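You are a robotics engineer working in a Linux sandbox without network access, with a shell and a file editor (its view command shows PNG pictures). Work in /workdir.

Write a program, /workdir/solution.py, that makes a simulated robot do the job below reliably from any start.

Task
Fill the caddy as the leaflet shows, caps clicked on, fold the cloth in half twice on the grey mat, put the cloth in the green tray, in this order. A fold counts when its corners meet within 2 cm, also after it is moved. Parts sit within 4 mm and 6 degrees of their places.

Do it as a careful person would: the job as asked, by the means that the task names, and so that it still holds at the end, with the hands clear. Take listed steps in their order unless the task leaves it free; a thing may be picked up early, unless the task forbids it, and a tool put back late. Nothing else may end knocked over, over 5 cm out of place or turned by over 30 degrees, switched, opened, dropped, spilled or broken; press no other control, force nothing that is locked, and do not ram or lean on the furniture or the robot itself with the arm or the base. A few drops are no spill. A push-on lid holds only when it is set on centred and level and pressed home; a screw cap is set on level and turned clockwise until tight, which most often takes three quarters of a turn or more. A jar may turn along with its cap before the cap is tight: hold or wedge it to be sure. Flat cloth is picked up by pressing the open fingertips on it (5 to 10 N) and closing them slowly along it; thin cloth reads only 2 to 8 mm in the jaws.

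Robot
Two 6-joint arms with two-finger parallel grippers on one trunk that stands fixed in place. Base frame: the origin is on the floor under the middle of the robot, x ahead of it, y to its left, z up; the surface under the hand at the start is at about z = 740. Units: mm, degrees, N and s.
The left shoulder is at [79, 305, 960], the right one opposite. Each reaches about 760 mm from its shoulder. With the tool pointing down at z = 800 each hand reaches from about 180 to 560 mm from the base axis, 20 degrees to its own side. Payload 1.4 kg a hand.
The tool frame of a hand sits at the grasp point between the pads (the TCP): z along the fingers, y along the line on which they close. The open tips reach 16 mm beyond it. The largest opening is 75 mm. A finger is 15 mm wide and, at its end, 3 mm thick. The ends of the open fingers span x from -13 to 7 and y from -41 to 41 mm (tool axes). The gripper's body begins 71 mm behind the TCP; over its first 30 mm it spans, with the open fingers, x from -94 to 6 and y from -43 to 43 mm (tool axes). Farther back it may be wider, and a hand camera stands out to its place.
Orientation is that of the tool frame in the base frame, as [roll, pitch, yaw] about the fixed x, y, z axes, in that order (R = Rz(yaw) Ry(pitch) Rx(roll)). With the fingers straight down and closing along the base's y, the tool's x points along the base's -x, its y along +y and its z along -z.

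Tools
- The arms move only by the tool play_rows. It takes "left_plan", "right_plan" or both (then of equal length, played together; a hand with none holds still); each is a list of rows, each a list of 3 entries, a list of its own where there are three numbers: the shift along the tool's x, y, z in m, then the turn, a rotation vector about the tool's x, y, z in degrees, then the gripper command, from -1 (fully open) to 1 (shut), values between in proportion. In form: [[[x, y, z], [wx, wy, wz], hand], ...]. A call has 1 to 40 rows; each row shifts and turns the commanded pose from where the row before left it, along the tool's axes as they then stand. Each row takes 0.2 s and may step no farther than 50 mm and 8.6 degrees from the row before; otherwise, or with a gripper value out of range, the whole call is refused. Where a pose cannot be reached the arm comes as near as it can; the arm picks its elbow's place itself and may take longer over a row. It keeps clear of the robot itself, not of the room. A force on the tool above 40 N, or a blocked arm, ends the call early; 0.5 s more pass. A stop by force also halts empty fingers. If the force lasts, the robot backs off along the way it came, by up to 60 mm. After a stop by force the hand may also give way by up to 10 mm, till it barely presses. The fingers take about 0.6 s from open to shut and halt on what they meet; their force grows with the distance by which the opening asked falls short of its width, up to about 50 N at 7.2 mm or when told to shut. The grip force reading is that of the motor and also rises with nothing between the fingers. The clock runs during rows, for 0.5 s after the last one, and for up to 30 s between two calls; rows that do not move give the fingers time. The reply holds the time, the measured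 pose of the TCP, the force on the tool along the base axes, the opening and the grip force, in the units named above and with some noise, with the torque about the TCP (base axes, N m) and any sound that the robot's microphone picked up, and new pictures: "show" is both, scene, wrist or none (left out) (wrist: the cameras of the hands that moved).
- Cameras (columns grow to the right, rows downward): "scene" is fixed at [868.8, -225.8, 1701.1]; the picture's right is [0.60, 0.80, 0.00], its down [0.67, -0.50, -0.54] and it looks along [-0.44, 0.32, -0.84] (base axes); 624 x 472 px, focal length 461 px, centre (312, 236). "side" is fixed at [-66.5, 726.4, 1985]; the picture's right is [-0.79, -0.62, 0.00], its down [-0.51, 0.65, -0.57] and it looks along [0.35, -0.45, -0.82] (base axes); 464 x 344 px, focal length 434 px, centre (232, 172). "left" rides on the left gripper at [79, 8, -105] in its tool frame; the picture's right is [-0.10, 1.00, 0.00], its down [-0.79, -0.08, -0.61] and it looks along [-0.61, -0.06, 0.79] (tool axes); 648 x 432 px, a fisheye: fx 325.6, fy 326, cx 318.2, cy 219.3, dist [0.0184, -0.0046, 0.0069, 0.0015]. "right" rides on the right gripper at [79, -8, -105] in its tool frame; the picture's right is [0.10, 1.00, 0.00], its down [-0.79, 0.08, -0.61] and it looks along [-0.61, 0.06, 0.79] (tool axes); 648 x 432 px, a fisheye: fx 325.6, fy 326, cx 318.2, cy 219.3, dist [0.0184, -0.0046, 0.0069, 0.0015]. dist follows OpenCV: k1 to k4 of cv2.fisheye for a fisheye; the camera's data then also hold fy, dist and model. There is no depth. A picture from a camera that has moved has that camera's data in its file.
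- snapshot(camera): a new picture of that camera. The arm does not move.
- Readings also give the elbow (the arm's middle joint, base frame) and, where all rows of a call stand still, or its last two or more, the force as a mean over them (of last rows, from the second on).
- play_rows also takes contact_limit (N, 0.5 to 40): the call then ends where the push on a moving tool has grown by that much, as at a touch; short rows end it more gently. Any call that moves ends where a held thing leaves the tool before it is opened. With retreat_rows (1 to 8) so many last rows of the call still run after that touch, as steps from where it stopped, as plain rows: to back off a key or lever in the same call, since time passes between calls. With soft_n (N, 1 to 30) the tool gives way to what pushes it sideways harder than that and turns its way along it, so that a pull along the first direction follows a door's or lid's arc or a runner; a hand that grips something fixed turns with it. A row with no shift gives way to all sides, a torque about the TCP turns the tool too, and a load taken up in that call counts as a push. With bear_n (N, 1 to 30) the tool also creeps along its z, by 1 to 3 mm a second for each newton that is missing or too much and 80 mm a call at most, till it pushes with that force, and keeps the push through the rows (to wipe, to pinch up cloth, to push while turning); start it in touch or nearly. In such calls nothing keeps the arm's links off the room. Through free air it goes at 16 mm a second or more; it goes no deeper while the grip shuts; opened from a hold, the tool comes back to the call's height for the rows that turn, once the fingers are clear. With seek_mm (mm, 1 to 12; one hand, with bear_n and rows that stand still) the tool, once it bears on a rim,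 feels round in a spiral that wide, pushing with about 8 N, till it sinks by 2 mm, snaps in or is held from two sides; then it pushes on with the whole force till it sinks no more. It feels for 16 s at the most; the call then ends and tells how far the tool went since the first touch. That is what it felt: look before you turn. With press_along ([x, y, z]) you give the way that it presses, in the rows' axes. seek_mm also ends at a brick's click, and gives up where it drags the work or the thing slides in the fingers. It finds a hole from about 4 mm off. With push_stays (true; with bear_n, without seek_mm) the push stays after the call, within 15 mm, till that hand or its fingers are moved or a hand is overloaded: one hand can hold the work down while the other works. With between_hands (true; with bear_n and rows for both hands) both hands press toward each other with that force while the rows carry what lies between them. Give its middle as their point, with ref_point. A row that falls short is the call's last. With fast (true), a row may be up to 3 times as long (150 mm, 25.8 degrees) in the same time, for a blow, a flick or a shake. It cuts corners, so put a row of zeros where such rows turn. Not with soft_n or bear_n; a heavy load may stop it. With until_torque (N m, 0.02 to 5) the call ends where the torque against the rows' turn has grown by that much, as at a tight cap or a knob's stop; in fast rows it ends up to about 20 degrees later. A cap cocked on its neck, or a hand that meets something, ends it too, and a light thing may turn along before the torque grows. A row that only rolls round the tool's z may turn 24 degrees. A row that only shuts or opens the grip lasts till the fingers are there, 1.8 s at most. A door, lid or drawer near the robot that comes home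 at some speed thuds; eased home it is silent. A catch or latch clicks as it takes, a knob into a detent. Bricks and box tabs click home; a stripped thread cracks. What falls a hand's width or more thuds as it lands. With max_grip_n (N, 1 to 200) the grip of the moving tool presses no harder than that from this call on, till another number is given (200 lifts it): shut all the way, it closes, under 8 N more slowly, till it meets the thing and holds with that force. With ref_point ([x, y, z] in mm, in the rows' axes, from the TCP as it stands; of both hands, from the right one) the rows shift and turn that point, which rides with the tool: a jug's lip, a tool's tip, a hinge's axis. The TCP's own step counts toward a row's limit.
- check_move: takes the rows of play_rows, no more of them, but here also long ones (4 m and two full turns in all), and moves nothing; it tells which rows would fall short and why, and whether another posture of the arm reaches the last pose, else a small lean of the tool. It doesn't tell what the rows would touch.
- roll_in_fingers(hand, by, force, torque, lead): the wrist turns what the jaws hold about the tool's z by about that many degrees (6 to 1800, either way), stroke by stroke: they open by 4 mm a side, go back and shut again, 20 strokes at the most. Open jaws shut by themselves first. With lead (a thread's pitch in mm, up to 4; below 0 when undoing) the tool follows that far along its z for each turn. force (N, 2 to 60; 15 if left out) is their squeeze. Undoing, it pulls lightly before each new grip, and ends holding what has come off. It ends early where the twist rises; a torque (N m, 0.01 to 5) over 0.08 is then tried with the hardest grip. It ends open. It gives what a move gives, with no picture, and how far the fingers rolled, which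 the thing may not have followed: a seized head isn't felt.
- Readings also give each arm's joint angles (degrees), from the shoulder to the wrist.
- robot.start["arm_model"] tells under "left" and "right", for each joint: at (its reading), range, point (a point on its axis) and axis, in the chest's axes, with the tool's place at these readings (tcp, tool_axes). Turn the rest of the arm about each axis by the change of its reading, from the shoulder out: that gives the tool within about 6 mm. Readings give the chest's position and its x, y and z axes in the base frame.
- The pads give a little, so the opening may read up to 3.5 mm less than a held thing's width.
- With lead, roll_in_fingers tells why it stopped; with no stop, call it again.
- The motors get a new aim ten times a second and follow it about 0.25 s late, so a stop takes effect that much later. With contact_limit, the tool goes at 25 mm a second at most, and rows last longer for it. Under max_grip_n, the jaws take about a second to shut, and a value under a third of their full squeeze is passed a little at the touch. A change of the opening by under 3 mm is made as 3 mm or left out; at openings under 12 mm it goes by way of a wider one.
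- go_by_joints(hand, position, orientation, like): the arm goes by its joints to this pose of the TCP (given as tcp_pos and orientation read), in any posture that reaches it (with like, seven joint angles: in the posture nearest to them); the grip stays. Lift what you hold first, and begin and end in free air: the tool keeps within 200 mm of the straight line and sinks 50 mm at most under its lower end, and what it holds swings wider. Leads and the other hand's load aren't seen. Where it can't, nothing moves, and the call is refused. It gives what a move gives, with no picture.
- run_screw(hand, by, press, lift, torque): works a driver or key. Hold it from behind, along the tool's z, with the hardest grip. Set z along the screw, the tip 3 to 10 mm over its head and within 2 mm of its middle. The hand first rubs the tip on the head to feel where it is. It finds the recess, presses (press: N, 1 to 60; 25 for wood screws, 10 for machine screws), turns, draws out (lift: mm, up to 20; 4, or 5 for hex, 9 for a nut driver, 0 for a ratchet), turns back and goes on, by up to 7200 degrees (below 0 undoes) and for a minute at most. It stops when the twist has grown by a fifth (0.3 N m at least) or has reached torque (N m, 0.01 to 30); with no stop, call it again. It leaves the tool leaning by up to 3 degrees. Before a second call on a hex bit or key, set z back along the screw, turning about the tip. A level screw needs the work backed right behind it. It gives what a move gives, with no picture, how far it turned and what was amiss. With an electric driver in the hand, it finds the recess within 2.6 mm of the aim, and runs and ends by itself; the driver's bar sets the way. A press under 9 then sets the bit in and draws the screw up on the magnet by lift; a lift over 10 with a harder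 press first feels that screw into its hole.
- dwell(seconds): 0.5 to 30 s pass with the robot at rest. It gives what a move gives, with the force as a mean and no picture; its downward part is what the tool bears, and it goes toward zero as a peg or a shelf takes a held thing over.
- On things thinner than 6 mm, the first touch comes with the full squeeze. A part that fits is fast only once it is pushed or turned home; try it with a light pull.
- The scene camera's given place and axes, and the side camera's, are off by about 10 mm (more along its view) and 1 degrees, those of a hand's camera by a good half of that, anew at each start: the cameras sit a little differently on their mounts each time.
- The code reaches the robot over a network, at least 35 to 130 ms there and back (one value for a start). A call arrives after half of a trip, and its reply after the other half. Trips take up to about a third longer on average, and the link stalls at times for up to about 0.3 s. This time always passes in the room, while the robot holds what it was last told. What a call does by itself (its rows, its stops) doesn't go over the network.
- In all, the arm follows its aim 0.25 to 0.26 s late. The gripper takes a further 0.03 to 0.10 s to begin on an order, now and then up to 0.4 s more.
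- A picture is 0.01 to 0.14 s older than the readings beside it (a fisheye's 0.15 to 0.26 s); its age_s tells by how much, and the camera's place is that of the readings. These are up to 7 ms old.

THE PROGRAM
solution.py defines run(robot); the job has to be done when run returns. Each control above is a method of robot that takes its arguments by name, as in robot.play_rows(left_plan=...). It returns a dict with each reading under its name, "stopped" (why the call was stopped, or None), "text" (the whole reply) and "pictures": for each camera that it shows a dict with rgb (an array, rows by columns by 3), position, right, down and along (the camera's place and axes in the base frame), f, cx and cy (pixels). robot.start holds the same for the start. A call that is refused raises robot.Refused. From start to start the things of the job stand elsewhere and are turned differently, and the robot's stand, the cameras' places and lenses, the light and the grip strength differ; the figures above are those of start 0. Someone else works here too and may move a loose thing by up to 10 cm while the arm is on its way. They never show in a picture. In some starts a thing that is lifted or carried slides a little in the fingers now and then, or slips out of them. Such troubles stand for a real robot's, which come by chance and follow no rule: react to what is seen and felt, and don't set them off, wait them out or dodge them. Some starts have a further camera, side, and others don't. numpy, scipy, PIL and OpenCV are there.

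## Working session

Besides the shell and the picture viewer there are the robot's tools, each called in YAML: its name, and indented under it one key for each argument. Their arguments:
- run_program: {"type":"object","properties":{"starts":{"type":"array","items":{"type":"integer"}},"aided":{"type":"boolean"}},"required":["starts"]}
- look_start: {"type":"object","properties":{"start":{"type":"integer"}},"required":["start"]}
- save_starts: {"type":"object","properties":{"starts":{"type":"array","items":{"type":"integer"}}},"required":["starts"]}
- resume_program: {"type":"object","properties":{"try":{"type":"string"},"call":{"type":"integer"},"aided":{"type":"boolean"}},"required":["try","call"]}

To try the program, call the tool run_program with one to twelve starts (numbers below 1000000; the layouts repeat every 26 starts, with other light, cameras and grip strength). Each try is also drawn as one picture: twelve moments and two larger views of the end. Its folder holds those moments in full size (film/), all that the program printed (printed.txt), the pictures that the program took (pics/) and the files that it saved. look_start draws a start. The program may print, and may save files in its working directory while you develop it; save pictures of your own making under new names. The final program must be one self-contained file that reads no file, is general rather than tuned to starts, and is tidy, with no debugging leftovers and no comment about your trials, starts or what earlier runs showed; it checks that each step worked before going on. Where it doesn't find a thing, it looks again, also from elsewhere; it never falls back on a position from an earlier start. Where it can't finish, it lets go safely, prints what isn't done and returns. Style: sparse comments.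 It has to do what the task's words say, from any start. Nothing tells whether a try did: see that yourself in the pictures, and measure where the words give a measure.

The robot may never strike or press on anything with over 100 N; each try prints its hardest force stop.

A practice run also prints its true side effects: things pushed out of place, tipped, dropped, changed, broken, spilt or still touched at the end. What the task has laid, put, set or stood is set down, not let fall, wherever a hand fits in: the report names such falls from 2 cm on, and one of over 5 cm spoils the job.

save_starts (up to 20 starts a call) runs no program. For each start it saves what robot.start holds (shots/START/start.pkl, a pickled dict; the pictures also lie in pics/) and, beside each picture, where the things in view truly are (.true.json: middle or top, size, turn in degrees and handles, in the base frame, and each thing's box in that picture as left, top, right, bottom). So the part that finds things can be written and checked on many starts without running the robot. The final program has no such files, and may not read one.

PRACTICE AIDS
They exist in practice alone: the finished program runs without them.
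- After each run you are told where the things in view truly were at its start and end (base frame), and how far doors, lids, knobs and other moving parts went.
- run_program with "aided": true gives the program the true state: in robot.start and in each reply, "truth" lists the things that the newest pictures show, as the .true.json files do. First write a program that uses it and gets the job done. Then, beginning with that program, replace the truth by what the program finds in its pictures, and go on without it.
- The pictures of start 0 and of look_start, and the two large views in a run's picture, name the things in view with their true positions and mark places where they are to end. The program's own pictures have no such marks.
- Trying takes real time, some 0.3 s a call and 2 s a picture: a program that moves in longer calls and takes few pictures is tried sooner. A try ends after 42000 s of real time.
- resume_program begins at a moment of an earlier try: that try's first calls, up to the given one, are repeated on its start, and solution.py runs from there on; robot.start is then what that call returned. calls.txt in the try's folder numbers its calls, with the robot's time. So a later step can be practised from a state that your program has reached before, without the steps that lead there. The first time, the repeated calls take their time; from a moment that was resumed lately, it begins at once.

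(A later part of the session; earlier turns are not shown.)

run_program:
  starts: [53,57,58,59,54,61,72,75,67,65,52,55]
  aided: true

```text
start 53: the program ran to its end; ended at 574 s after 277 calls; force stops 0; side effects: none; picture: runs/163_start53/film.png
truly, at the start (base frame, mm): marker caddy middle [689.0, 77.0, 763.0], turned -174.0 degrees; black marker middle [473.0, 147.0, 755.0], turned -90.0 degrees; blue marker middle [473.0, 235.0, 755.0], turned -90.0 degrees; red marker middle [473.0, 105.0, 755.0], turned -90.0 degrees; green marker middle [473.0, 191.0, 755.0], turned -90.0 degrees; board eraser middle [657.0, 225.0, 755.0], turned -103.0 degrees; board spray bottle middle [375.0, -120.0, 798.0], turned -109.0 degrees; black marker cap middle [454.0, 25.0, 750.0], turned 161.0 degrees; blue marker cap middle [392.0, -14.0, 750.0], turned -91.0 degrees; red marker cap middle [631.0, -65.0, 752.0], turned -139.0 degrees; green marker cap middle [362.0, 231.0, 750.0], turned 118.0 degrees; cloth middle [613.0, -254.0, 744.0], its own corners [[433.0, -133.0, 743.0], [491.0, -433.0, 743.0], [792.0, -370.0, 741.0], [738.0, -86.0, 743.0]], 99% lying open; grey mat top [584.0, -255.0, 742.0], turned -90.0 degrees; tray top [654.0, -588.0, 744.0], turned -84.0 degrees
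truly, at the end (base frame, mm): marker caddy middle [689.0, 77.0, 763.0], turned -174.0 degrees; black marker middle [473.0, 147.0, 755.0], turned -90.0 degrees; blue marker middle [473.0, 235.0, 755.0], turned -90.0 degrees; red marker middle [473.0, 105.0, 755.0], turned -90.0 degrees; green marker middle [473.0, 191.0, 755.0], turned -90.0 degrees; board eraser middle [657.0, 225.0, 755.0], turned -103.0 degrees; board spray bottle middle [625.0, 92.0, 804.0], turned -67.0 degrees; black marker cap middle [454.0, 25.0, 750.0], turned 161.0 degrees; blue marker cap middle [392.0, -14.0, 750.0], turned -91.0 degrees; red marker cap middle [634.0, -64.0, 752.0], turned 21.0 degrees; green marker cap middle [362.0, 231.0, 750.0], turned 118.0 degrees; cloth middle [645.0, -588.0, 749.0], its own corners [[692.0, -685.0, 745.0], [701.0, -664.0, 747.0], [699.0, -672.0, 745.0], [691.0, -662.0, 765.0]], 27% lying open; grey mat top [584.0, -255.0, 742.0], turned -90.0 degrees; tray top [639.0, -587.0, 744.0], turned -96.0 degrees
calls 277 real 797

start 57: the program ran to its end; ended at 421 s after 199 calls; force stops 0; side effects: none; picture: runs/163_start57/film.png
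truly, at the start (base frame, mm): marker caddy middle [531.0, 163.0, 764.0], turned -99.0 degrees; black marker middle [323.0, 297.0, 755.0], turned -90.0 degrees; blue marker middle [323.0, 385.0, 755.0], turned -90.0 degrees; red marker middle [323.0, 255.0, 755.0], turned -90.0 degrees; green marker middle [323.0, 341.0, 755.0], turned -90.0 degrees; board eraser middle [517.0, 336.0, 755.0], turned -20.0 degrees; board spray bottle middle [419.0, 202.0, 798.0], turned -156.0 degrees; black marker cap middle [343.0, 101.0, 751.0], turned 99.0 degrees; blue marker cap middle [231.0, 158.0, 750.0], turned -84.0 degrees; red marker cap middle [426.0, 338.0, 750.0], turned -93.0 degrees; green marker cap middle [353.0, 176.0, 750.0], turned -27.0 degrees; cloth middle [416.0, -91.0, 744.0], its own corners [[245.0, 42.0, 743.0], [282.0, -262.0, 743.0], [587.0, -219.0, 743.0], [552.0, 67.0, 746.0]], 99% lying open; grey mat top [434.0, -105.0, 742.0], turned -90.0 degrees; tray top [625.0, -400.0, 744.0], turned -85.0 degrees; leaflet middle [754.0, 142.0, 873.0], turned -86.0 degrees
truly, at the end (base frame, mm): marker caddy middle [531.0, 163.0, 764.0], turned -99.0 degrees; black marker middle [323.0, 297.0, 755.0], turned -90.0 degrees; blue marker middle [323.0, 385.0, 755.0], turned -90.0 degrees; red marker middle [323.0, 255.0, 755.0], turned -90.0 degrees; green marker middle [323.0, 341.0, 755.0], turned -90.0 degrees; board eraser middle [517.0, 336.0, 755.0], turned -20.0 degrees; board spray bottle middle [419.0, 202.0, 798.0], turned -156.0 degrees; black marker cap middle [343.0, 101.0, 751.0], turned 99.0 degrees; blue marker cap middle [231.0, 158.0, 750.0], turned -84.0 degrees; red marker cap middle [426.0, 338.0, 750.0], turned -93.0 degrees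; green marker cap middle [353.0, 176.0, 750.0], turned -27.0 degrees; cloth middle [626.0, -416.0, 750.0], its own corners [[705.0, -488.0, 752.0], [697.0, -478.0, 757.0], [695.0, -479.0, 745.0], [702.0, -479.0, 767.0]], 27% lying open; grey mat top [434.0, -105.0, 742.0], turned -90.0 degrees; tray top [619.0, -407.0, 744.0], turned -88.0 degrees
calls 199 real 614

start 58: the program ran to its end; ended at 444 s after 215 calls; force stops 0; side effects: none; picture: runs/163_start58/film.png
truly, at the start (base frame, mm): marker caddy middle [545.0, 317.0, 763.0], turned 88.0 degrees; black marker middle [323.0, 397.0, 755.0], turned -90.0 degrees; blue marker middle [323.0, 485.0, 755.0], turned -90.0 degrees; red marker middle [323.0, 355.0, 755.0], turned -90.0 degrees; green marker middle [323.0, 441.0, 755.0], turned -90.0 degrees; board eraser middle [494.0, 482.0, 755.0], turned 7.0 degrees; board spray bottle middle [415.0, 212.0, 798.0], turned 90.0 degrees; black marker cap middle [208.0, 421.0, 750.0], turned -66.0 degrees; blue marker cap middle [341.0, 232.0, 750.0], turned -174.0 degrees; red marker cap middle [415.0, 297.0, 750.0], turned -3.0 degrees; green marker cap middle [333.0, 305.0, 750.0], turned -129.0 degrees; cloth middle [410.0, 6.0, 744.0], its own corners [[239.0, 139.0, 743.0], [276.0, -165.0, 743.0], [581.0, -122.0, 743.0], [546.0, 165.0, 743.0]], 99% lying open; grey mat top [434.0, -5.0, 742.0], turned -90.0 degrees; tray top [505.0, -336.0, 744.0], turned -95.0 degrees
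truly, at the end (base frame, mm): marker caddy middle [545.0, 317.0, 763.0], turned 88.0 degrees; black marker middle [323.0, 397.0, 755.0], turned -90.0 degrees; blue marker middle [323.0, 485.0, 755.0], turned -90.0 degrees; red marker middle [323.0, 355.0, 755.0], turned -90.0 degrees; green marker middle [323.0, 441.0, 755.0], turned -90.0 degrees; board eraser middle [494.0, 482.0, 755.0], turned 7.0 degrees; board spray bottle middle [565.0, 377.0, 804.0], turned 65.0 degrees; black marker cap middle [208.0, 421.0, 750.0], turned -66.0 degrees; blue marker cap middle [341.0, 232.0, 750.0], turned -174.0 degrees; red marker cap middle [415.0, 297.0, 750.0], turned -3.0 degrees; green marker cap middle [333.0, 305.0, 750.0], turned -129.0 degrees; cloth middle [510.0, -354.0, 749.0], its own corners [[580.0, -422.0, 762.0], [577.0, -424.0, 760.0], [576.0, -423.0, 749.0], [581.0, -422.0, 764.0]], 26% lying open; grey mat top [434.0, -5.0, 742.0], turned -90.0 degrees; tray top [505.0, -336.0, 744.0], turned -95.0 degrees
calls 215 real 629

start 59: the program ran to its end; ended at 580 s after 268 calls; force stops 0; side effects: none; picture: runs/163_start59/film.png
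truly, at the start (base frame, mm): marker caddy middle [600.0, 240.0, 763.0], turned -34.0 degrees; black marker middle [373.0, 347.0, 755.0], turned -90.0 degrees; blue marker middle [373.0, 435.0, 755.0], turned -90.0 degrees; red marker middle [373.0, 305.0, 755.0], turned -90.0 degrees; green marker middle [373.0, 391.0, 755.0], turned -90.0 degrees; board eraser middle [492.0, 425.0, 755.0], turned 103.0 degrees; board spray bottle middle [419.0, 254.0, 798.0], turned -165.0 degrees; black marker cap middle [304.0, 213.0, 750.0], turned -160.0 degrees; blue marker cap middle [267.0, 444.0, 750.0], turned -97.0 degrees; red marker cap middle [596.0, 382.0, 750.0], turned 16.0 degrees; green marker cap middle [416.0, 181.0, 750.0], turned -50.0 degrees; cloth middle [500.0, -75.0, 744.0], its own corners [[331.0, 61.0, 743.0], [363.0, -243.0, 743.0], [669.0, -206.0, 743.0], [639.0, 81.0, 743.0]], 99% lying open; grey mat top [484.0, -55.0, 742.0], turned -90.0 degrees; tray top [533.0, -362.0, 744.0], turned -83.0 degrees
truly, at the end (base frame, mm): marker caddy middle [600.0, 240.0, 763.0], turned -34.0 degrees; black marker middle [373.0, 347.0, 755.0], turned -90.0 degrees; blue marker middle [373.0, 435.0, 755.0], turned -90.0 degrees; red marker middle [373.0, 305.0, 755.0], turned -90.0 degrees; green marker middle [373.0, 391.0, 755.0], turned -90.0 degrees; board eraser middle [492.0, 425.0, 755.0], turned 103.0 degrees; board spray bottle middle [419.0, 254.0, 798.0], turned -165.0 degrees; black marker cap middle [304.0, 213.0, 750.0], turned -160.0 degrees; blue marker cap middle [267.0, 444.0, 750.0], turned -97.0 degrees; red marker cap middle [596.0, 382.0, 750.0], turned 16.0 degrees; green marker cap middle [416.0, 181.0, 750.0], turned -50.0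 degrees; cloth middle [542.0, -374.0, 750.0], its own corners [[620.0, -449.0, 749.0], [612.0, -433.0, 747.0], [613.0, -440.0, 745.0], [621.0, -441.0, 748.0]], 26% lying open; grey mat top [484.0, -55.0, 742.0], turned -90.0 degrees; tray top [539.0, -360.0, 744.0], turned -90.0 degrees
calls 268 real 757

start 54: the program ran to its end; ended at 625 s after 283 calls; force stops 0; side effects: none; picture: runs/163_start54/film.png
truly, at the start (base frame, mm): marker caddy middle [621.0, 293.0, 763.0], turned 115.0 degrees; black marker middle [373.0, 397.0, 755.0], turned -90.0 degrees; blue marker middle [373.0, 485.0, 755.0], turned -90.0 degrees; red marker middle [373.0, 355.0, 755.0], turned -90.0 degrees; green marker middle [373.0, 441.0, 755.0], turned -90.0 degrees; board eraser middle [516.0, 470.0, 755.0], turned 110.0 degrees; board spray bottle middle [448.0, 219.0, 798.0], turned 57.0 degrees; black marker cap middle [411.0, 278.0, 750.0], turned 159.0 degrees; blue marker cap middle [315.0, 304.0, 750.0], turned 10.0 degrees; red marker cap middle [389.0, 217.0, 750.0], turned 65.0 degrees; green marker cap middle [287.0, 60.0, 751.0], turned -91.0 degrees; cloth middle [471.0, -35.0, 744.0], its own corners [[303.0, 101.0, 743.0], [333.0, -202.0, 743.0], [639.0, -167.0, 743.0], [611.0, 120.0, 743.0]], 99% lying open; grey mat top [484.0, -5.0, 742.0], turned -90.0 degrees; tray top [602.0, -321.0, 744.0], turned -103.0 degrees
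truly, at the end (base frame, mm): marker caddy middle [621.0, 293.0, 763.0], turned 115.0 degrees; black marker middle [373.0, 397.0, 755.0], turned -90.0 degrees; blue marker middle [373.0, 485.0, 755.0], turned -90.0 degrees; red marker middle [373.0, 355.0, 755.0], turned -90.0 degrees; green marker middle [373.0, 441.0, 755.0], turned -90.0 degrees; board eraser middle [516.0, 470.0, 755.0], turned 110.0 degrees; board spray bottle middle [615.0, 357.0, 804.0], turned 24.0 degrees; black marker cap middle [411.0, 278.0, 750.0], turned 159.0 degrees; blue marker cap middle [315.0, 304.0, 750.0], turned 10.0 degrees; red marker cap middle [389.0, 217.0, 750.0], turned 65.0 degrees; green marker cap middle [282.0, 15.0, 751.0], turned 98.0 degrees; cloth middle [603.0, -324.0, 750.0], its own corners [[654.0, -419.0, 745.0], [670.0, -385.0, 745.0], [664.0, -393.0, 746.0], [674.0, -396.0, 753.0]], 27% lying open; grey mat top [484.0, -5.0, 742.0], turned -90.0 degrees; tray top [590.0, -311.0, 744.0], turned -98.0 degrees
calls 283 real 796

start 61: the program ran to its end; ended at 438 s after 205 calls; force stops 0; side effects: none; picture: runs/163_start61/film.png
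truly, at the start (base frame, mm): marker caddy middle [582.0, 322.0, 763.0], turned 65.0 degrees; black marker middle [373.0, 397.0, 755.0], turned -90.0 degrees; blue marker middle [373.0, 485.0, 755.0], turned -90.0 degrees; red marker middle [373.0, 355.0, 755.0], turned -90.0 degrees; green marker middle [373.0, 441.0, 755.0], turned -90.0 degrees; board eraser middle [562.0, 470.0, 755.0], turned -5.0 degrees; board spray bottle middle [333.0, 272.0, 798.0], turned -104.0 degrees; black marker cap middle [276.0, 460.0, 750.0], turned 119.0 degrees; blue marker cap middle [436.0, 239.0, 750.0], turned 45.0 degrees; red marker cap middle [266.0, 327.0, 750.0], turned -142.0 degrees; green marker cap middle [263.0, 205.0, 750.0], turned -49.0 degrees; cloth middle [459.0, -14.0, 744.0], its own corners [[303.0, 136.0, 743.0], [307.0, -169.0, 743.0], [615.0, -159.0, 743.0], [611.0, 129.0, 743.0]], 100% lying open; grey mat top [484.0, -5.0, 742.0], turned -90.0 degrees; tray top [659.0, -333.0, 744.0], turned -99.0 degrees
truly, at the end (base frame, mm): marker caddy middle [582.0, 322.0, 763.0], turned 65.0 degrees; black marker middle [373.0, 397.0, 755.0], turned -90.0 degrees; blue marker middle [373.0, 485.0, 755.0], turned -90.0 degrees; red marker middle [373.0, 355.0, 755.0], turned -90.0 degrees; green marker middle [373.0, 441.0, 755.0], turned -90.0 degrees; board eraser middle [562.0, 470.0, 755.0], turned -5.0 degrees; board spray bottle middle [333.0, 272.0, 798.0], turned -104.0 degrees; black marker cap middle [276.0, 460.0, 750.0], turned 119.0 degrees; blue marker cap middle [436.0, 239.0, 750.0], turned 45.0 degrees; red marker cap middle [266.0, 327.0, 750.0], turned -142.0 degrees; green marker cap middle [263.0, 205.0, 750.0], turned -49.0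 degrees; cloth middle [647.0, -333.0, 748.0], its own corners [[700.0, -419.0, 748.0], [697.0, -430.0, 746.0], [706.0, -415.0, 745.0], [705.0, -395.0, 758.0]], 28% lying open; grey mat top [484.0, -5.0, 742.0], turned -90.0 degrees; tray top [647.0, -324.0, 744.0], turned -98.0 degrees
calls 205 real 619

start 72: the program ran to its end; ended at 1080 s after 532 calls; force stops 0; side effects: none; picture: runs/163_start72/film.png
truly, at the start (base frame, mm): marker caddy middle [478.0, 255.0, 763.0], turned -85.0 degrees; black marker middle [323.0, 347.0, 755.0], turned -90.0 degrees; blue marker middle [323.0, 435.0, 755.0], turned -90.0 degrees; red marker middle [323.0, 305.0, 755.0], turned -90.0 degrees; green marker middle [323.0, 391.0, 755.0], turned -90.0 degrees; board eraser middle [468.0, 405.0, 755.0], turned 8.0 degrees; board spray bottle middle [364.0, 215.0, 798.0], turned -176.0 degrees; black marker cap middle [289.0, 151.0, 750.0], turned 169.0 degrees; blue marker cap middle [383.0, 150.0, 750.0], turned 16.0 degrees; red marker cap middle [564.0, 329.0, 750.0], turned -90.0 degrees; green marker cap middle [579.0, 263.0, 750.0], turned -129.0 degrees; cloth middle [396.0, -65.0, 744.0], its own corners [[214.0, 51.0, 741.0], [278.0, -247.0, 743.0], [578.0, -176.0, 743.0], [517.0, 106.0, 743.0]], 99% lying open; grey mat top [434.0, -55.0, 742.0], turned -90.0 degrees; tray top [592.0, -380.0, 744.0], turned -102.0 degrees; leaflet middle [760.0, 143.0, 873.0], turned -81.0 degrees
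truly, at the end (base frame, mm): marker caddy middle [464.0, 284.0, 763.0], turned -98.0 degrees; black marker middle [323.0, 347.0, 755.0], turned -90.0 degrees; blue marker middle [323.0, 435.0, 755.0], turned -90.0 degrees; red marker middle [323.0, 305.0, 755.0], turned -90.0 degrees; green marker middle [323.0, 391.0, 755.0], turned -90.0 degrees; board eraser middle [469.0, 407.0, 755.0], turned 6.0 degrees; board spray bottle middle [438.0, 227.0, 804.0], turned 38.0 degrees; black marker cap middle [289.0, 151.0, 750.0], turned 169.0 degrees; blue marker cap middle [383.0, 150.0, 750.0], turned 16.0 degrees; red marker cap middle [564.0, 329.0, 750.0], turned -90.0 degrees; green marker cap middle [579.0, 263.0, 750.0], turned -129.0 degrees; cloth middle [594.0, -395.0, 749.0], its own corners [[672.0, -465.0, 755.0], [666.0, -461.0, 751.0], [666.0, -461.0, 745.0], [667.0, -461.0, 759.0]], 26% lying open; grey mat top [434.0, -55.0, 742.0], turned -90.0 degrees; tray top [590.0, -381.0, 744.0], turned -92.0 degrees
calls 532 real 1352

start 75: the program ran to its end; ended at 608 s after 308 calls; force stops 0; side effects: none; picture: runs/163_start75/film.png
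truly, at the start (base frame, mm): marker caddy middle [540.0, 184.0, 763.0], turned -91.0 degrees; black marker middle [373.0, 297.0, 755.0], turned -90.0 degrees; blue marker middle [373.0, 385.0, 755.0], turned -90.0 degrees; red marker middle [373.0, 255.0, 755.0], turned -90.0 degrees; green marker middle [373.0, 341.0, 755.0], turned -90.0 degrees; board eraser middle [633.0, 368.0, 755.0], turned -149.0 degrees; board spray bottle middle [518.0, 320.0, 798.0], turned -155.0 degrees; black marker cap middle [306.0, 106.0, 750.0], turned 169.0 degrees; blue marker cap middle [408.0, 153.0, 750.0], turned 133.0 degrees; red marker cap middle [688.0, 108.0, 750.0], turned 177.0 degrees; green marker cap middle [425.0, 99.0, 750.0], turned -174.0 degrees; cloth middle [439.0, -120.0, 744.0], its own corners [[269.0, 13.0, 741.0], [304.0, -290.0, 743.0], [609.0, -248.0, 743.0], [576.0, 38.0, 743.0]], 99% lying open; grey mat top [484.0, -105.0, 742.0], turned -90.0 degrees; tray top [595.0, -416.0, 744.0], turned -98.0 degrees
truly, at the end (base frame, mm): marker caddy middle [540.0, 184.0, 763.0], turned -91.0 degrees; black marker middle [373.0, 297.0, 755.0], turned -90.0 degrees; blue marker middle [373.0, 385.0, 755.0], turned -90.0 degrees; red marker middle [373.0, 255.0, 755.0], turned -90.0 degrees; green marker middle [373.0, 341.0, 755.0], turned -90.0 degrees; board eraser middle [633.0, 368.0, 755.0], turned -149.0 degrees; board spray bottle middle [518.0, 320.0, 798.0], turned -155.0 degrees; black marker cap middle [306.0, 106.0, 750.0], turned 169.0 degrees; blue marker cap middle [408.0, 153.0, 750.0], turned 133.0 degrees; red marker cap middle [688.0, 108.0, 750.0], turned 177.0 degrees; green marker cap middle [425.0, 99.0, 750.0], turned -174.0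 degrees; cloth middle [587.0, -427.0, 748.0], its own corners [[648.0, -512.0, 749.0], [643.0, -511.0, 747.0], [644.0, -509.0, 745.0], [648.0, -509.0, 751.0]], 26% lying open; grey mat top [484.0, -105.0, 742.0], turned -90.0 degrees; tray top [579.0, -417.0, 744.0], turned -99.0 degrees
calls 308 real 784

start 67: the program ran to its end; ended at 630 s after 308 calls; force stops 0; side effects: none; picture: runs/163_start67/film.png
truly, at the start (base frame, mm): marker caddy middle [584.0, 212.0, 764.0], turned 44.0 degrees; black marker middle [373.0, 347.0, 755.0], turned -90.0 degrees; blue marker middle [373.0, 435.0, 755.0], turned -90.0 degrees; red marker middle [373.0, 305.0, 755.0], turned -90.0 degrees; green marker middle [373.0, 391.0, 755.0], turned -90.0 degrees; board eraser middle [639.0, 396.0, 755.0], turned -171.0 degrees; board spray bottle middle [513.0, 364.0, 798.0], turned -111.0 degrees; black marker cap middle [440.0, 250.0, 750.0], turned 77.0 degrees; blue marker cap middle [390.0, 174.0, 750.0], turned -156.0 degrees; red marker cap middle [291.0, 245.0, 750.0], turned 103.0 degrees; green marker cap middle [272.0, 350.0, 750.0], turned 65.0 degrees; cloth middle [450.0, -87.0, 744.0], its own corners [[284.0, 52.0, 743.0], [309.0, -252.0, 743.0], [616.0, -221.0, 743.0], [592.0, 67.0, 743.0]], 99% lying open; grey mat top [484.0, -55.0, 742.0], turned -90.0 degrees; tray top [641.0, -386.0, 744.0], turned -89.0 degrees
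truly, at the end (base frame, mm): marker caddy middle [584.0, 212.0, 764.0], turned 44.0 degrees; black marker middle [373.0, 347.0, 755.0], turned -90.0 degrees; blue marker middle [373.0, 435.0, 755.0], turned -90.0 degrees; red marker middle [373.0, 305.0, 755.0], turned -90.0 degrees; green marker middle [373.0, 391.0, 755.0], turned -90.0 degrees; board eraser middle [639.0, 396.0, 755.0], turned -171.0 degrees; board spray bottle middle [513.0, 364.0, 798.0], turned -111.0 degrees; black marker cap middle [440.0, 250.0, 750.0], turned 77.0 degrees; blue marker cap middle [390.0, 174.0, 750.0], turned -156.0 degrees; red marker cap middle [291.0, 245.0, 750.0], turned 103.0 degrees; green marker cap middle [272.0, 350.0, 750.0], turned 65.0 degrees; cloth middle [636.0, -402.0, 755.0], its own corners [[700.0, -467.0, 761.0], [702.0, -470.0, 758.0], [699.0, -474.0, 745.0], [705.0, -464.0, 760.0]], 24% lying open; grey mat top [484.0, -55.0, 742.0], turned -90.0 degrees; tray top [631.0, -390.0, 744.0], turned -90.0 degrees
calls 308 real 786

start 65: the program ran to its end; ended at 683 s after 318 calls; force stops 0; side effects: none; picture: runs/163_start65/film.png
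truly, at the start (base frame, mm): marker caddy middle [539.0, 350.0, 763.0], turned -90.0 degrees; black marker middle [373.0, 447.0, 755.0], turned -90.0 degrees; blue marker middle [373.0, 535.0, 755.0], turned -90.0 degrees; red marker middle [373.0, 405.0, 755.0], turned -90.0 degrees; green marker middle [373.0, 491.0, 755.0], turned -90.0 degrees; board eraser middle [590.0, 506.0, 755.0], turned 178.0 degrees; board spray bottle middle [324.0, 269.0, 798.0], turned -22.0 degrees; black marker cap middle [297.0, 352.0, 750.0], turned -135.0 degrees; blue marker cap middle [408.0, 255.0, 750.0], turned 131.0 degrees; red marker cap middle [680.0, 458.0, 750.0], turned -103.0 degrees; green marker cap middle [641.0, 355.0, 750.0], turned -53.0 degrees; cloth middle [471.0, 13.0, 744.0], its own corners [[302.0, 149.0, 743.0], [333.0, -155.0, 743.0], [639.0, -118.0, 743.0], [610.0, 169.0, 743.0]], 99% lying open; grey mat top [484.0, 45.0, 742.0], turned -90.0 degrees; tray top [588.0, -255.0, 744.0], turned -91.0 degrees
truly, at the end (base frame, mm): marker caddy middle [539.0, 350.0, 763.0], turned -90.0 degrees; black marker middle [373.0, 447.0, 755.0], turned -90.0 degrees; blue marker middle [373.0, 535.0, 755.0], turned -90.0 degrees; red marker middle [373.0, 405.0, 755.0], turned -90.0 degrees; green marker middle [373.0, 491.0, 755.0], turned -90.0 degrees; board eraser middle [590.0, 506.0, 755.0], turned 178.0 degrees; board spray bottle middle [518.0, 289.0, 804.0], turned -144.0 degrees; black marker cap middle [297.0, 352.0, 750.0], turned -135.0 degrees; blue marker cap middle [408.0, 255.0, 750.0], turned 131.0 degrees; red marker cap middle [680.0, 458.0, 750.0], turned -103.0 degrees; green marker cap middle [641.0, 355.0, 750.0], turned -53.0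 degrees; cloth middle [581.0, -272.0, 748.0], its own corners [[650.0, -344.0, 753.0], [648.0, -344.0, 751.0], [650.0, -346.0, 745.0], [650.0, -344.0, 755.0]], 26% lying open; grey mat top [484.0, 45.0, 742.0], turned -90.0 degrees; tray top [578.0, -265.0, 744.0], turned -93.0 degrees
calls 318 real 832

start 52: the program ran to its end; ended at 510 s after 229 calls; force stops 0; side effects: none; picture: runs/163_start52/film.png
truly, at the start (base frame, mm): marker caddy middle [598.0, 318.0, 764.0], turned 62.0 degrees; black marker middle [373.0, 447.0, 755.0], turned -90.0 degrees; blue marker middle [373.0, 535.0, 755.0], turned -90.0 degrees; red marker middle [373.0, 405.0, 755.0], turned -90.0 degrees; green marker middle [373.0, 491.0, 755.0], turned -90.0 degrees; board eraser middle [590.0, 507.0, 755.0], turned 161.0 degrees; board spray bottle middle [312.0, 299.0, 798.0], turned 27.0 degrees; black marker cap middle [473.0, 379.0, 750.0], turned 96.0 degrees; blue marker cap middle [448.0, 322.0, 750.0], turned 25.0 degrees; red marker cap middle [458.0, 271.0, 750.0], turned -10.0 degrees; green marker cap middle [359.0, 366.0, 750.0], turned -173.0 degrees; cloth middle [445.0, 37.0, 744.0], its own corners [[273.0, 169.0, 741.0], [312.0, -134.0, 743.0], [617.0, -90.0, 743.0], [580.0, 196.0, 743.0]], 99% lying open; grey mat top [484.0, 45.0, 742.0], turned -90.0 degrees; tray top [589.0, -276.0, 744.0], turned -92.0 degrees
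truly, at the end (base frame, mm): marker caddy middle [598.0, 318.0, 764.0], turned 62.0 degrees; black marker middle [373.0, 447.0, 755.0], turned -90.0 degrees; blue marker middle [373.0, 535.0, 755.0], turned -90.0 degrees; red marker middle [373.0, 405.0, 755.0], turned -90.0 degrees; green marker middle [373.0, 491.0, 755.0], turned -90.0 degrees; board eraser middle [590.0, 507.0, 755.0], turned 161.0 degrees; board spray bottle middle [643.0, 362.0, 805.0], turned 42.0 degrees; black marker cap middle [473.0, 379.0, 750.0], turned 96.0 degrees; blue marker cap middle [448.0, 322.0, 750.0], turned 25.0 degrees; red marker cap middle [458.0, 271.0, 750.0], turned -10.0 degrees; green marker cap middle [359.0, 366.0, 750.0], turned -173.0 degrees; cloth middle [577.0, -285.0, 749.0], its own corners [[651.0, -354.0, 751.0], [649.0, -353.0, 750.0], [655.0, -347.0, 747.0], [652.0, -355.0, 754.0]], 26% lying open; grey mat top [484.0, 45.0, 742.0], turned -90.0 degrees; tray top [568.0, -276.0, 744.0], turned -97.0 degrees
calls 229 real 700

start 55: the program ran to its end; ended at 715 s after 329 calls; force stops 0; side effects: none; picture: runs/163_start55/film.png
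truly, at the start (base frame, mm): marker caddy middle [557.0, 248.0, 763.0], turned -171.0 degrees; black marker middle [373.0, 397.0, 755.0], turned -90.0 degrees; blue marker middle [373.0, 485.0, 755.0], turned -90.0 degrees; red marker middle [373.0, 355.0, 755.0], turned -90.0 degrees; green marker middle [373.0, 441.0, 755.0], turned -90.0 degrees; board eraser middle [669.0, 444.0, 755.0], turned 115.0 degrees; board spray bottle middle [512.0, 400.0, 798.0], turned -144.0 degrees; black marker cap middle [531.0, 483.0, 750.0], turned 92.0 degrees; blue marker cap middle [363.0, 272.0, 750.0], turned -70.0 degrees; red marker cap middle [464.0, 522.0, 750.0], turned -166.0 degrees; green marker cap middle [273.0, 469.0, 750.0], turned 80.0 degrees; cloth middle [473.0, -29.0, 744.0], its own corners [[293.0, 92.0, 743.0], [351.0, -208.0, 743.0], [652.0, -145.0, 743.0], [598.0, 139.0, 743.0]], 99% lying open; grey mat top [484.0, -5.0, 742.0], turned -90.0 degrees; tray top [680.0, -327.0, 744.0], turned -90.0 degrees
truly, at the end (base frame, mm): marker caddy middle [557.0, 248.0, 763.0], turned -171.0 degrees; black marker middle [373.0, 397.0, 755.0], turned -90.0 degrees; blue marker middle [373.0, 485.0, 755.0], turned -90.0 degrees; red marker middle [373.0, 355.0, 755.0], turned -90.0 degrees; green marker middle [373.0, 441.0, 755.0], turned -90.0 degrees; board eraser middle [669.0, 444.0, 755.0], turned 115.0 degrees; board spray bottle middle [512.0, 400.0, 798.0], turned -144.0 degrees; black marker cap middle [531.0, 483.0, 750.0], turned 92.0 degrees; blue marker cap middle [363.0, 272.0, 750.0], turned -70.0 degrees; red marker cap middle [464.0, 522.0, 750.0], turned -166.0 degrees; green marker cap middle [273.0, 469.0, 750.0], turned 80.0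 degrees; cloth middle [614.0, -315.0, 756.0], its own corners [[717.0, -405.0, 767.0], [628.0, -347.0, 749.0], [630.0, -344.0, 745.0], [718.0, -387.0, 757.0]], 29% lying open; grey mat top [484.0, -5.0, 742.0], turned -90.0 degrees; tray top [657.0, -335.0, 744.0], turned -93.0 degrees
calls 329 real 940
```

```bash
cd /workdir && python3 t93.py 163 163; grep -a "^drawn" runs/163_start*/out.txt | cut -c6-120; ./uv.sh 163 FOLD_AGAIN gripped freed STOW
```

```text
0 n 1 | 
1 n 1 | 
2 n 1 | 163.54 L9:0.0,1.6 R4:2.6
3 n 1 | 
5 n 1 | 
6 n 1 | 
7 n 1 | 163.59 L2:0.0,3.0 R5:1.9
9 n 1 | 
13 n 1 | 
15 n 1 | 
20 n 1 | 
23 n 1 | 
163_start52/out.txt:drawn55,0     54 c3   97, 151,  1| -254,  -6,  0| -308, -28,  0| 309 288 top 26 0.0 75.0 
163_start53/out.txt:drawn-4,42    62 c3  159, 171,  1| -303, -47,  0| -292, -75,  0| 309 279 top 21 75.2 0.0 
163_start54/out.txt:drawn25,0     72 c3  127, 125,  1| -294, -13,  0| -307, -34,  0| 308 288 top 16 0.0 74.9 
163_start55/out.txt:drawn35,0    109 c3  114, 144,  1| -277, -35,  0| -303, -58,  0| 308 289 top 19 0.0 75.0 
163_start57/out.txt:drawn33,0     26 c3  118, 172,  4| -280, -14, -3| -307, -37,  0| 309 288 top 19 0.0 75.0 
163_start58/out.txt:drawn39,0     66 c3  112, 170,  1| -273, -12,  0| -307, -34,  0| 309 289 top 21 0.0 75.1 
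163_start61/out.txt:drawn27,-1    25 c3  127, 134,  1| -290,  27,  0| -308,   8,  0| 308 288 top 17 0.0 74.9 
163_start65/out.txt:drawn27,0    149 c3  126, 124,  1| -286, -11,  0| -308, -33,  0| 309 289 top 17 0.0 75.1 
163_start67/out.txt:drawn45,0    109 c3  108, 122,  1| -259,   2,  0| -309, -17,  0| 308 289 top 26 0.0 75.0 
163_start72/out.txt:drawn63,0    368 c3   89, 156,  1| -247, -23,  0| -304, -54,  0| 308 282 top 31 0.0 75.1 
163_start75/out.txt:drawn60,2    104 c3   92, 143,  1| -254, -12,  0| -307, -34,  0| 308 288 top 29 0.0 75.0 
52: F1 -9,-9|-11,2 F2 -3,3,5|-4,-5,4|-2,2,9 S9/8 gripped -3,0,2|-4,0,1|-1,0,2 S4/4 freed -1,-5,12|-1,-6,7|-1,-2,13 S13/5 STOW 3,-7,4|1,-8,3|4,-7,7 S11/9
53: F1 -7,-5|-6,0 F2 8,-12,0|-5,1,2|-4,-1,18 S24/18 gripped -1,0,3|-11,8,2|-25,10,32 S42/27 freed -1,12,5|-7,14,1|-17,16,30 S38/23 STOW 11,-10,0|-8,4,2|-11,-6,20 S30/23
54: F1 -8,1|-6,11 F2 5,-36,5|-5,18,1|-1,0,9 S55/55 gripped 11,1,-3|-17,17,-3|-9,1,3 S32/32 freed 11,-8,-12|-14,11,-6|-6,13,4 S33/32 STOW 13,-25,-1|-1,10,-1|8,6,7 S38/38
55: F1 -9,-10|-7,3 F2 12,-2,0|-2,9,3|-7,3,6 S21/20 gripped 16,-1,8|-2,1,1|-10,0,19 S28/26 freed 106,6,17|3,-3,2|81,8,14 S108/106 STOW 102,31,22|1,-4,4|88,42,12 S109/106
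57: F1 -1,-3|-8,7 F2 5,-8,0|-6,8,4|-3,3,9 S20/19 gripped 5,-1,0|-4,0,4|-1,1,15 S16/9 freed 13,1,8|1,2,13|4,6,23 S24/13 STOW 13,2,7|1,2,12|5,5,22 S23/13
58: F1 -12,-9|-9,4 F2 5,-4,4|3,1,3|-1,-1,6 S7/6 gripped 0,0,12|3,0,6|-1,0,15 S15/4 freed 1,4,13|1,0,11|2,5,15 S16/5 STOW 1,4,13|1,0,11|2,5,15 S16/5
59: F1 2,2|-2,13 F2 5,-5,0|-5,9,2|0,4,6 S17/17 gripped 6,-1,6|-8,1,1|-2,1,2 S16/15 freed 9,2,15|-6,7,5|1,10,7 S19/16 STOW 11,-1,4|-6,4,2|6,5,3 S18/18
61: F1 -9,-10|-11,4 F2 0,-3,5|5,-9,6|-6,1,7 S15/15 gripped -3,0,22|-1,-1,1|-18,1,26 S32/18 freed -4,-1,25|-4,-5,1|-19,9,24 S32/21 STOW -1,-7,3|5,-16,1|-16,13,13 S38/36
65: F1 -7,-8|-9,3 F2 -2,4,5|-4,-5,4|-4,3,9 S10/9 gripped -1,0,3|-4,1,1|-3,0,4 S5/4 freed -1,1,8|-3,0,6|-1,1,10 S10/3 STOW -1,1,8|-3,0,6|-1,1,10 S10/3
67: F1 -11,-12|-12,5 F2 -1,-1,6|1,-6,6|-2,8,9 S14/14 gripped -3,0,2|1,-1,1|-3,0,3 S4/4 freed -4,5,16|1,5,13|-3,11,14 S18/11 STOW -5,5,16|-1,4,13|-4,11,15 S19/12
72: F1 -6,-4|-7,4 F2 5,2,3|-3,6,2|0,3,6 S9/9 gripped 4,0,8|-4,1,1|-1,0,11 S11/8 freed 7,1,10|0,0,6|1,1,14 S14/7 STOW 7,1,10|0,0,6|1,1,14 S14/7
75: F1 -8,-9|-12,3 F2 4,2,3|0,-6,2|-2,2,9 S11/9 gripped 5,-1,4|-1,1,1|0,0,5 S7/6 freed 6,3,8|1,-1,4|3,3,10 S11/7 STOW 5,1,4|1,-2,2|3,3,6 S7/5
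```

```bash
cd /workdir && ./f2.sh 163 54 53 55 | cut -c1-170; ./f3.sh 163 61 55 57 | cut -c1-170
```

```text
54 left pin [23 5] [35 2]; left tilt 10 z 0.1 3.2 -> 2.7 slid -1.2 opening 1.9; blue 0.00 21; inset -25 24; laid18 -38,0,32|-5,18,2|-37,-3,25; laid f-33,16 t-37,26; open 
53 right pin [22 10] [32 7]; right tilt 24 z -0.7 2.1 -> 1.3 slid 1.7 opening 2.8; blue 0.00 21; inset -17 31; laid13 -37,-4,26|-5,1,3|-34,-13,10; laid f-35,10 t-35,11; o
55 left pin [21 2] [34 4]; left tilt 10 z -0.2 2.6 -> 2.3 slid -1.5 opening 1.6; blue 1.00 21; pin [30 0] [29 3]; left tilt 10 z -0.3 2.6 -> 1.7 slid -1.9 opening 2.8; bl
61 FOLD_A 0,-3,5|5,-9,6|-6,1,7; tilt 26 z -1.1 -2.1 -> -2.3 slid -25.7 opening 2.9; grippe -3,0,22|-1,-1,1|-18,1,26; lifted -10,1,21|-1,1,1|-26,4,18; drape skew -4 tilt 4
55 FOLD_A 12,-2,0|-2,9,3|-7,3,6; tilt 26 z -0.3 -0.9 -> -1.2 slid -20.6 opening 2.6; grippe 16,-1,8|-2,1,1|-10,0,19; lifted 13,-1,13|-2,1,0|-15,4,14; drape skew -3 tilt 4
57 FOLD_A 5,-8,0|-6,8,4|-3,3,9; tilt 26 z 0.1 -0.7 -> -1.0 slid -20.7 opening 3.3; grippe 5,-1,0|-4,0,4|-1,1,15; lifted 5,-1,2|-6,0,3|-6,-1,15; drape skew -3 tilt 39; dow
```

```bash
cd /workdir && cat > t94.py <<'E'
import glob,re,sys,collections
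lo,hi=map(int,sys.argv[1:3]);R=[]
N=r'(-?\d+)'
for f in sorted(glob.glob('runs/*_start*/out.txt')):
    r,s=map(int,re.findall(r'(\d+)_start(\d+)',f)[0])
    if not lo<=r<=hi: continue
    t=open(f,errors='ignore').read()
    if 'opened' not in t: continue
    t=t.split('   site')[1].split('FOLD_ONCE')[0]
    P=re.findall(r'pin \[ *(-?\d+)\. +(-?\d+)\.\]\n +pinch (l|r)\w+ tilt (\d+).*slid (\S+) opening ([\d.]+)',t)
    ins=re.findall(r'-?\d+',re.findall(r'insets(.*)',t)[-1])
    o=list(map(int,re.findall(r'-?\d+',re.findall(r'opened +\d+ c3(.*)',t)[0])))
    l=list(map(int,re.findall(r'-?\d+',re.findall(r'laid\d+ +\d+ c3(.*)',t)[0])))
    e=re.findall(r'far \w+ .*err (\S+)',t)[-2:]
    g=lambda h:'%d:%s,%s t%s o%s'%(len([p for p in P if p[2]==h]),*[[p for p in P if p[2]==h][-1][i] for i in (0,1,3,5)])
    R.append(((o[4]+o[7])/2,'%d.%d(%d) L%s R%s ins %s laid %d,%d c0 %d,%d,%d c1 %d,%d,%d len %d'%(r,s,s%26,g('l'),g('r'),','.join(ins),l[4],l[7],*o[3:10])))
for k,x in sorted(R): print(k,x)
E
python3 t94.py 156 163
```

```text
-5.5 158.61(9) L1:29,-3 t2 o2.2 R1:35,-3 t7 o2.5 ins 20,-23,23,28,268 laid -23,16 c0 -6,-10,3 c1 -12,-1,6 len 299
-5.0 156.4(4) L1:30,-2 t1 o1.5 R1:34,1 t2 o2.1 ins 20,-22,23,23,274 laid -21,18 c0 -3,-10,2 c1 -7,0,11 len 298
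-5.0 157.12(12) L1:30,-0 t2 o1.6 R1:33,1 t2 o2.0 ins 23,-22,24,25,274 laid -23,15 c0 -6,-10,3 c1 -12,0,8 len 297
-4.5 158.56(4) L1:28,-3 t2 o1.7 R1:31,1 t2 o2.5 ins 21,-24,23,25,273 laid -20,16 c0 -5,-8,2 c1 -8,-1,10 len 300
-4.5 158.63(11) L1:30,-1 t2 o1.5 R1:36,-2 t7 o2.4 ins 20,-22,23,26,267 laid -22,17 c0 -5,-10,3 c1 -11,1,9 len 298
-3.5 156.30(4) L1:28,-2 t2 o1.6 R1:33,3 t2 o2.5 ins 21,-23,23,26,272 laid -21,17 c0 -2,-10,2 c1 -6,3,10 len 295
-3.5 163.52(0) L1:31,-2 t2 o1.6 R1:29,3 t2 o2.5 ins 23,-24,24,27,273 laid -21,16 c0 -9,-9,10 c1 -11,2,11 len 297
-3.5 163.55(3) L1:31,-2 t2 o2.2 R1:33,0 t4 o1.8 ins 23,-24,24,24,272 laid -21,18 c0 -9,-10,10 c1 -7,3,10 len 295
-3.5 163.67(15) L1:29,-4 t2 o1.5 R1:33,1 t1 o1.9 ins 22,-24,25,26,273 laid -22,17 c0 -11,-12,11 c1 -12,5,10 len 292
-3.0 157.13(13) L1:31,-1 t2 o1.7 R1:33,2 t5 o2.0 ins 23,-23,24,26,270 laid -23,14 c0 -7,-6,3 c1 -8,0,1 len 302
-3.0 158.54(2) L1:28,-2 t16 o1.9 R1:32,5 t5 o1.6 ins 21,-25,25,26,270 laid -23,11 c0 -9,-8,10 c1 -12,2,2 len 297
-3.0 158.57(5) L5:39,-5 t18 o1.5 R1:30,-3 t5 o1.8 ins 27,22,19,-38,265 laid -22,21 c0 5,-13,7 c1 -8,7,10 len 288
-3.0 158.58(6) L4:29,-1 t9 o3.0 R1:33,-2 t7 o1.9 ins 28,28,22,-28,260 laid -44,23 c0 8,-7,0 c1 5,1,12 len 300
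-3.0 158.60(8) L1:30,1 t2 o1.6 R1:31,-0 t2 o2.0 ins 22,-22,26,24,277 laid -20,17 c0 -7,-7,2 c1 -10,1,10 len 299
-3.0 163.61(9) L1:28,0 t2 o1.4 R1:34,-2 t4 o1.8 ins 22,-21,24,26,271 laid -20,17 c0 -9,-10,10 c1 -11,4,10 len 295
-3.0 163.75(23) L1:28,-3 t2 o1.6 R1:31,4 t6 o1.9 ins 22,-22,28,26,275 laid -22,18 c0 -13,-9,10 c1 -12,3,9 len 296
-2.5 156.18(18) L1:28,-2 t2 o1.9 R1:34,2 t2 o3.0 ins 19,-21,27,22,275 laid -19,17 c0 -5,-9,10 c1 -10,4,11 len 295
-2.5 156.56(4) L1:29,-2 t2 o1.7 R1:30,2 t2 o1.9 ins 22,-23,22,25,273 laid -23,17 c0 -4,-8,2 c1 -6,3,10 len 297
-2.5 158.52(0) L1:31,-2 t5 o1.9 R1:28,1 t3 o2.5 ins 24,-24,23,25,267 laid -22,19 c0 -3,-8,2 c1 -9,3,10 len 297
-2.5 163.53(1) L1:30,-3 t22 o2.0 R1:31,-1 t2 o1.6 ins 24,-19,21,23,276 laid -14,4 c0 -7,-5,2 c1 -6,0,2 len 302
-2.5 163.58(6) L1:29,-3 t2 o1.5 R1:30,-2 t6 o1.9 ins 22,-25,23,28,270 laid -20,17 c0 -12,-9,10 c1 -9,4,9 len 293
-2.5 163.65(13) L1:29,-1 t2 o2.3 R1:34,2 t4 o2.0 ins 21,-23,24,25,272 laid -21,17 c0 -7,-8,2 c1 -9,3,10 len 297
-2.0 156.14(14) L1:30,-1 t1 o2.2 R1:32,1 t2 o1.9 ins 20,-22,25,24,273 laid -19,19 c0 -3,-7,2 c1 -11,3,10 len 298
-2.0 156.3(3) L1:32,-4 t4 o2.2 R1:33,1 t4 o2.5 ins 20,-24,28,21,274 laid -20,20 c0 -7,-8,2 c1 -10,4,11 len 296
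-2.0 157.3(3) L1:29,-4 t4 o2.2 R1:33,3 t4 o2.5 ins 19,-23,27,23,273 laid -21,20 c0 -9,-9,10 c1 -9,5,10 len 294
-2.0 157.44(18) L1:27,-3 t2 o1.6 R1:34,-0 t2 o1.9 ins 19,-21,27,23,275 laid -20,16 c0 -5,-6,2 c1 -12,2,9 len 299
-2.0 158.70(18) L1:29,-2 t2 o1.6 R2:32,-3 t2 o2.5 ins 21,-24,26,23,273 laid -23,12 c0 -6,-5,2 c1 1,1,2 len 302
-1.5 157.40(14) L1:27,-1 t2 o1.6 R1:32,2 t2 o1.9 ins 20,-21,24,25,273 laid -19,19 c0 -7,-8,10 c1 -5,5,10 len 295
-1.0 156.12(12) L1:29,-1 t2 o1.6 R1:32,3 t2 o2.7 ins 22,-23,22,26,272 laid -22,16 c0 -5,-6,2 c1 -5,4,9 len 298
-1.0 156.13(13) L3:28,1 t4 o2.0 R1:34,3 t4 o1.7 ins 23,24,21,-26,265 laid -32,13 c0 -4,-4,2 c1 -6,2,2 len 301
0.0 158.62(10) L1:29,-3 t2 o1.6 R1:33,1 t3 o1.9 ins 21,-22,27,25,275 laid -18,20 c0 -9,-6,2 c1 -11,6,10 len 296
0.0 163.72(20) L1:30,-4 t2 o1.9 R1:34,-4 t7 o2.6 ins 20,-23,27,24,274 laid -18,16 c0 -6,-4,5 c1 -7,4,10 len 299
1.0 156.22(22) L1:30,-2 t2 o2.3 R1:32,-0 t1 o2.7 ins 21,-22,29,16,280 laid -20,13 c0 -8,-5,2 c1 -9,7,12 len 296
1.0 156.70(18) L2:27,-2 t2 o1.6 R1:34,-1 t2 o2.5 ins 26,22,22,-24,265 laid -33,19 c0 -1,-5,2 c1 -10,7,10 len 295
1.5 156.0(0) L1:29,2 t8 o1.9 R1:31,2 t2 o3.6 ins 24,-23,25,26,268 laid -20,21 c0 1,-3,4 c1 -6,6,2 len 299
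1.5 157.22(22) L1:28,-0 t2 o1.6 R1:32,1 t2 o2.3 ins 19,-21,30,18,281 laid -20,16 c0 -5,-2,2 c1 -7,5,2 len 300
2.0 163.57(5) L1:31,-2 t3 o3.1 R1:32,-2 t5 o2.0 ins 19,-26,24,27,265 laid -25,19 c0 -1,-3,2 c1 -8,7,10 len 297
7.0 163.54(2) L2:26,-10 t15 o1.6 R1:34,1 t4 o2.6 ins 25,27,16,-27,263 laid -20,21 c0 -12,3,14 c1 -6,11,2 len 299
7.5 163.59(7) L2:27,-3 t3 o3.0 R1:34,3 t5 o1.9 ins 31,24,21,-25,270 laid -26,19 c0 2,2,2 c1 -2,13,10 len 297
9.0 156.44(18) L1:28,-4 t2 o1.6 R1:33,1 t2 o2.5 ins 19,-23,26,22,273 laid -21,17 c0 -4,-1,9 c1 -7,19,12 len 288
```

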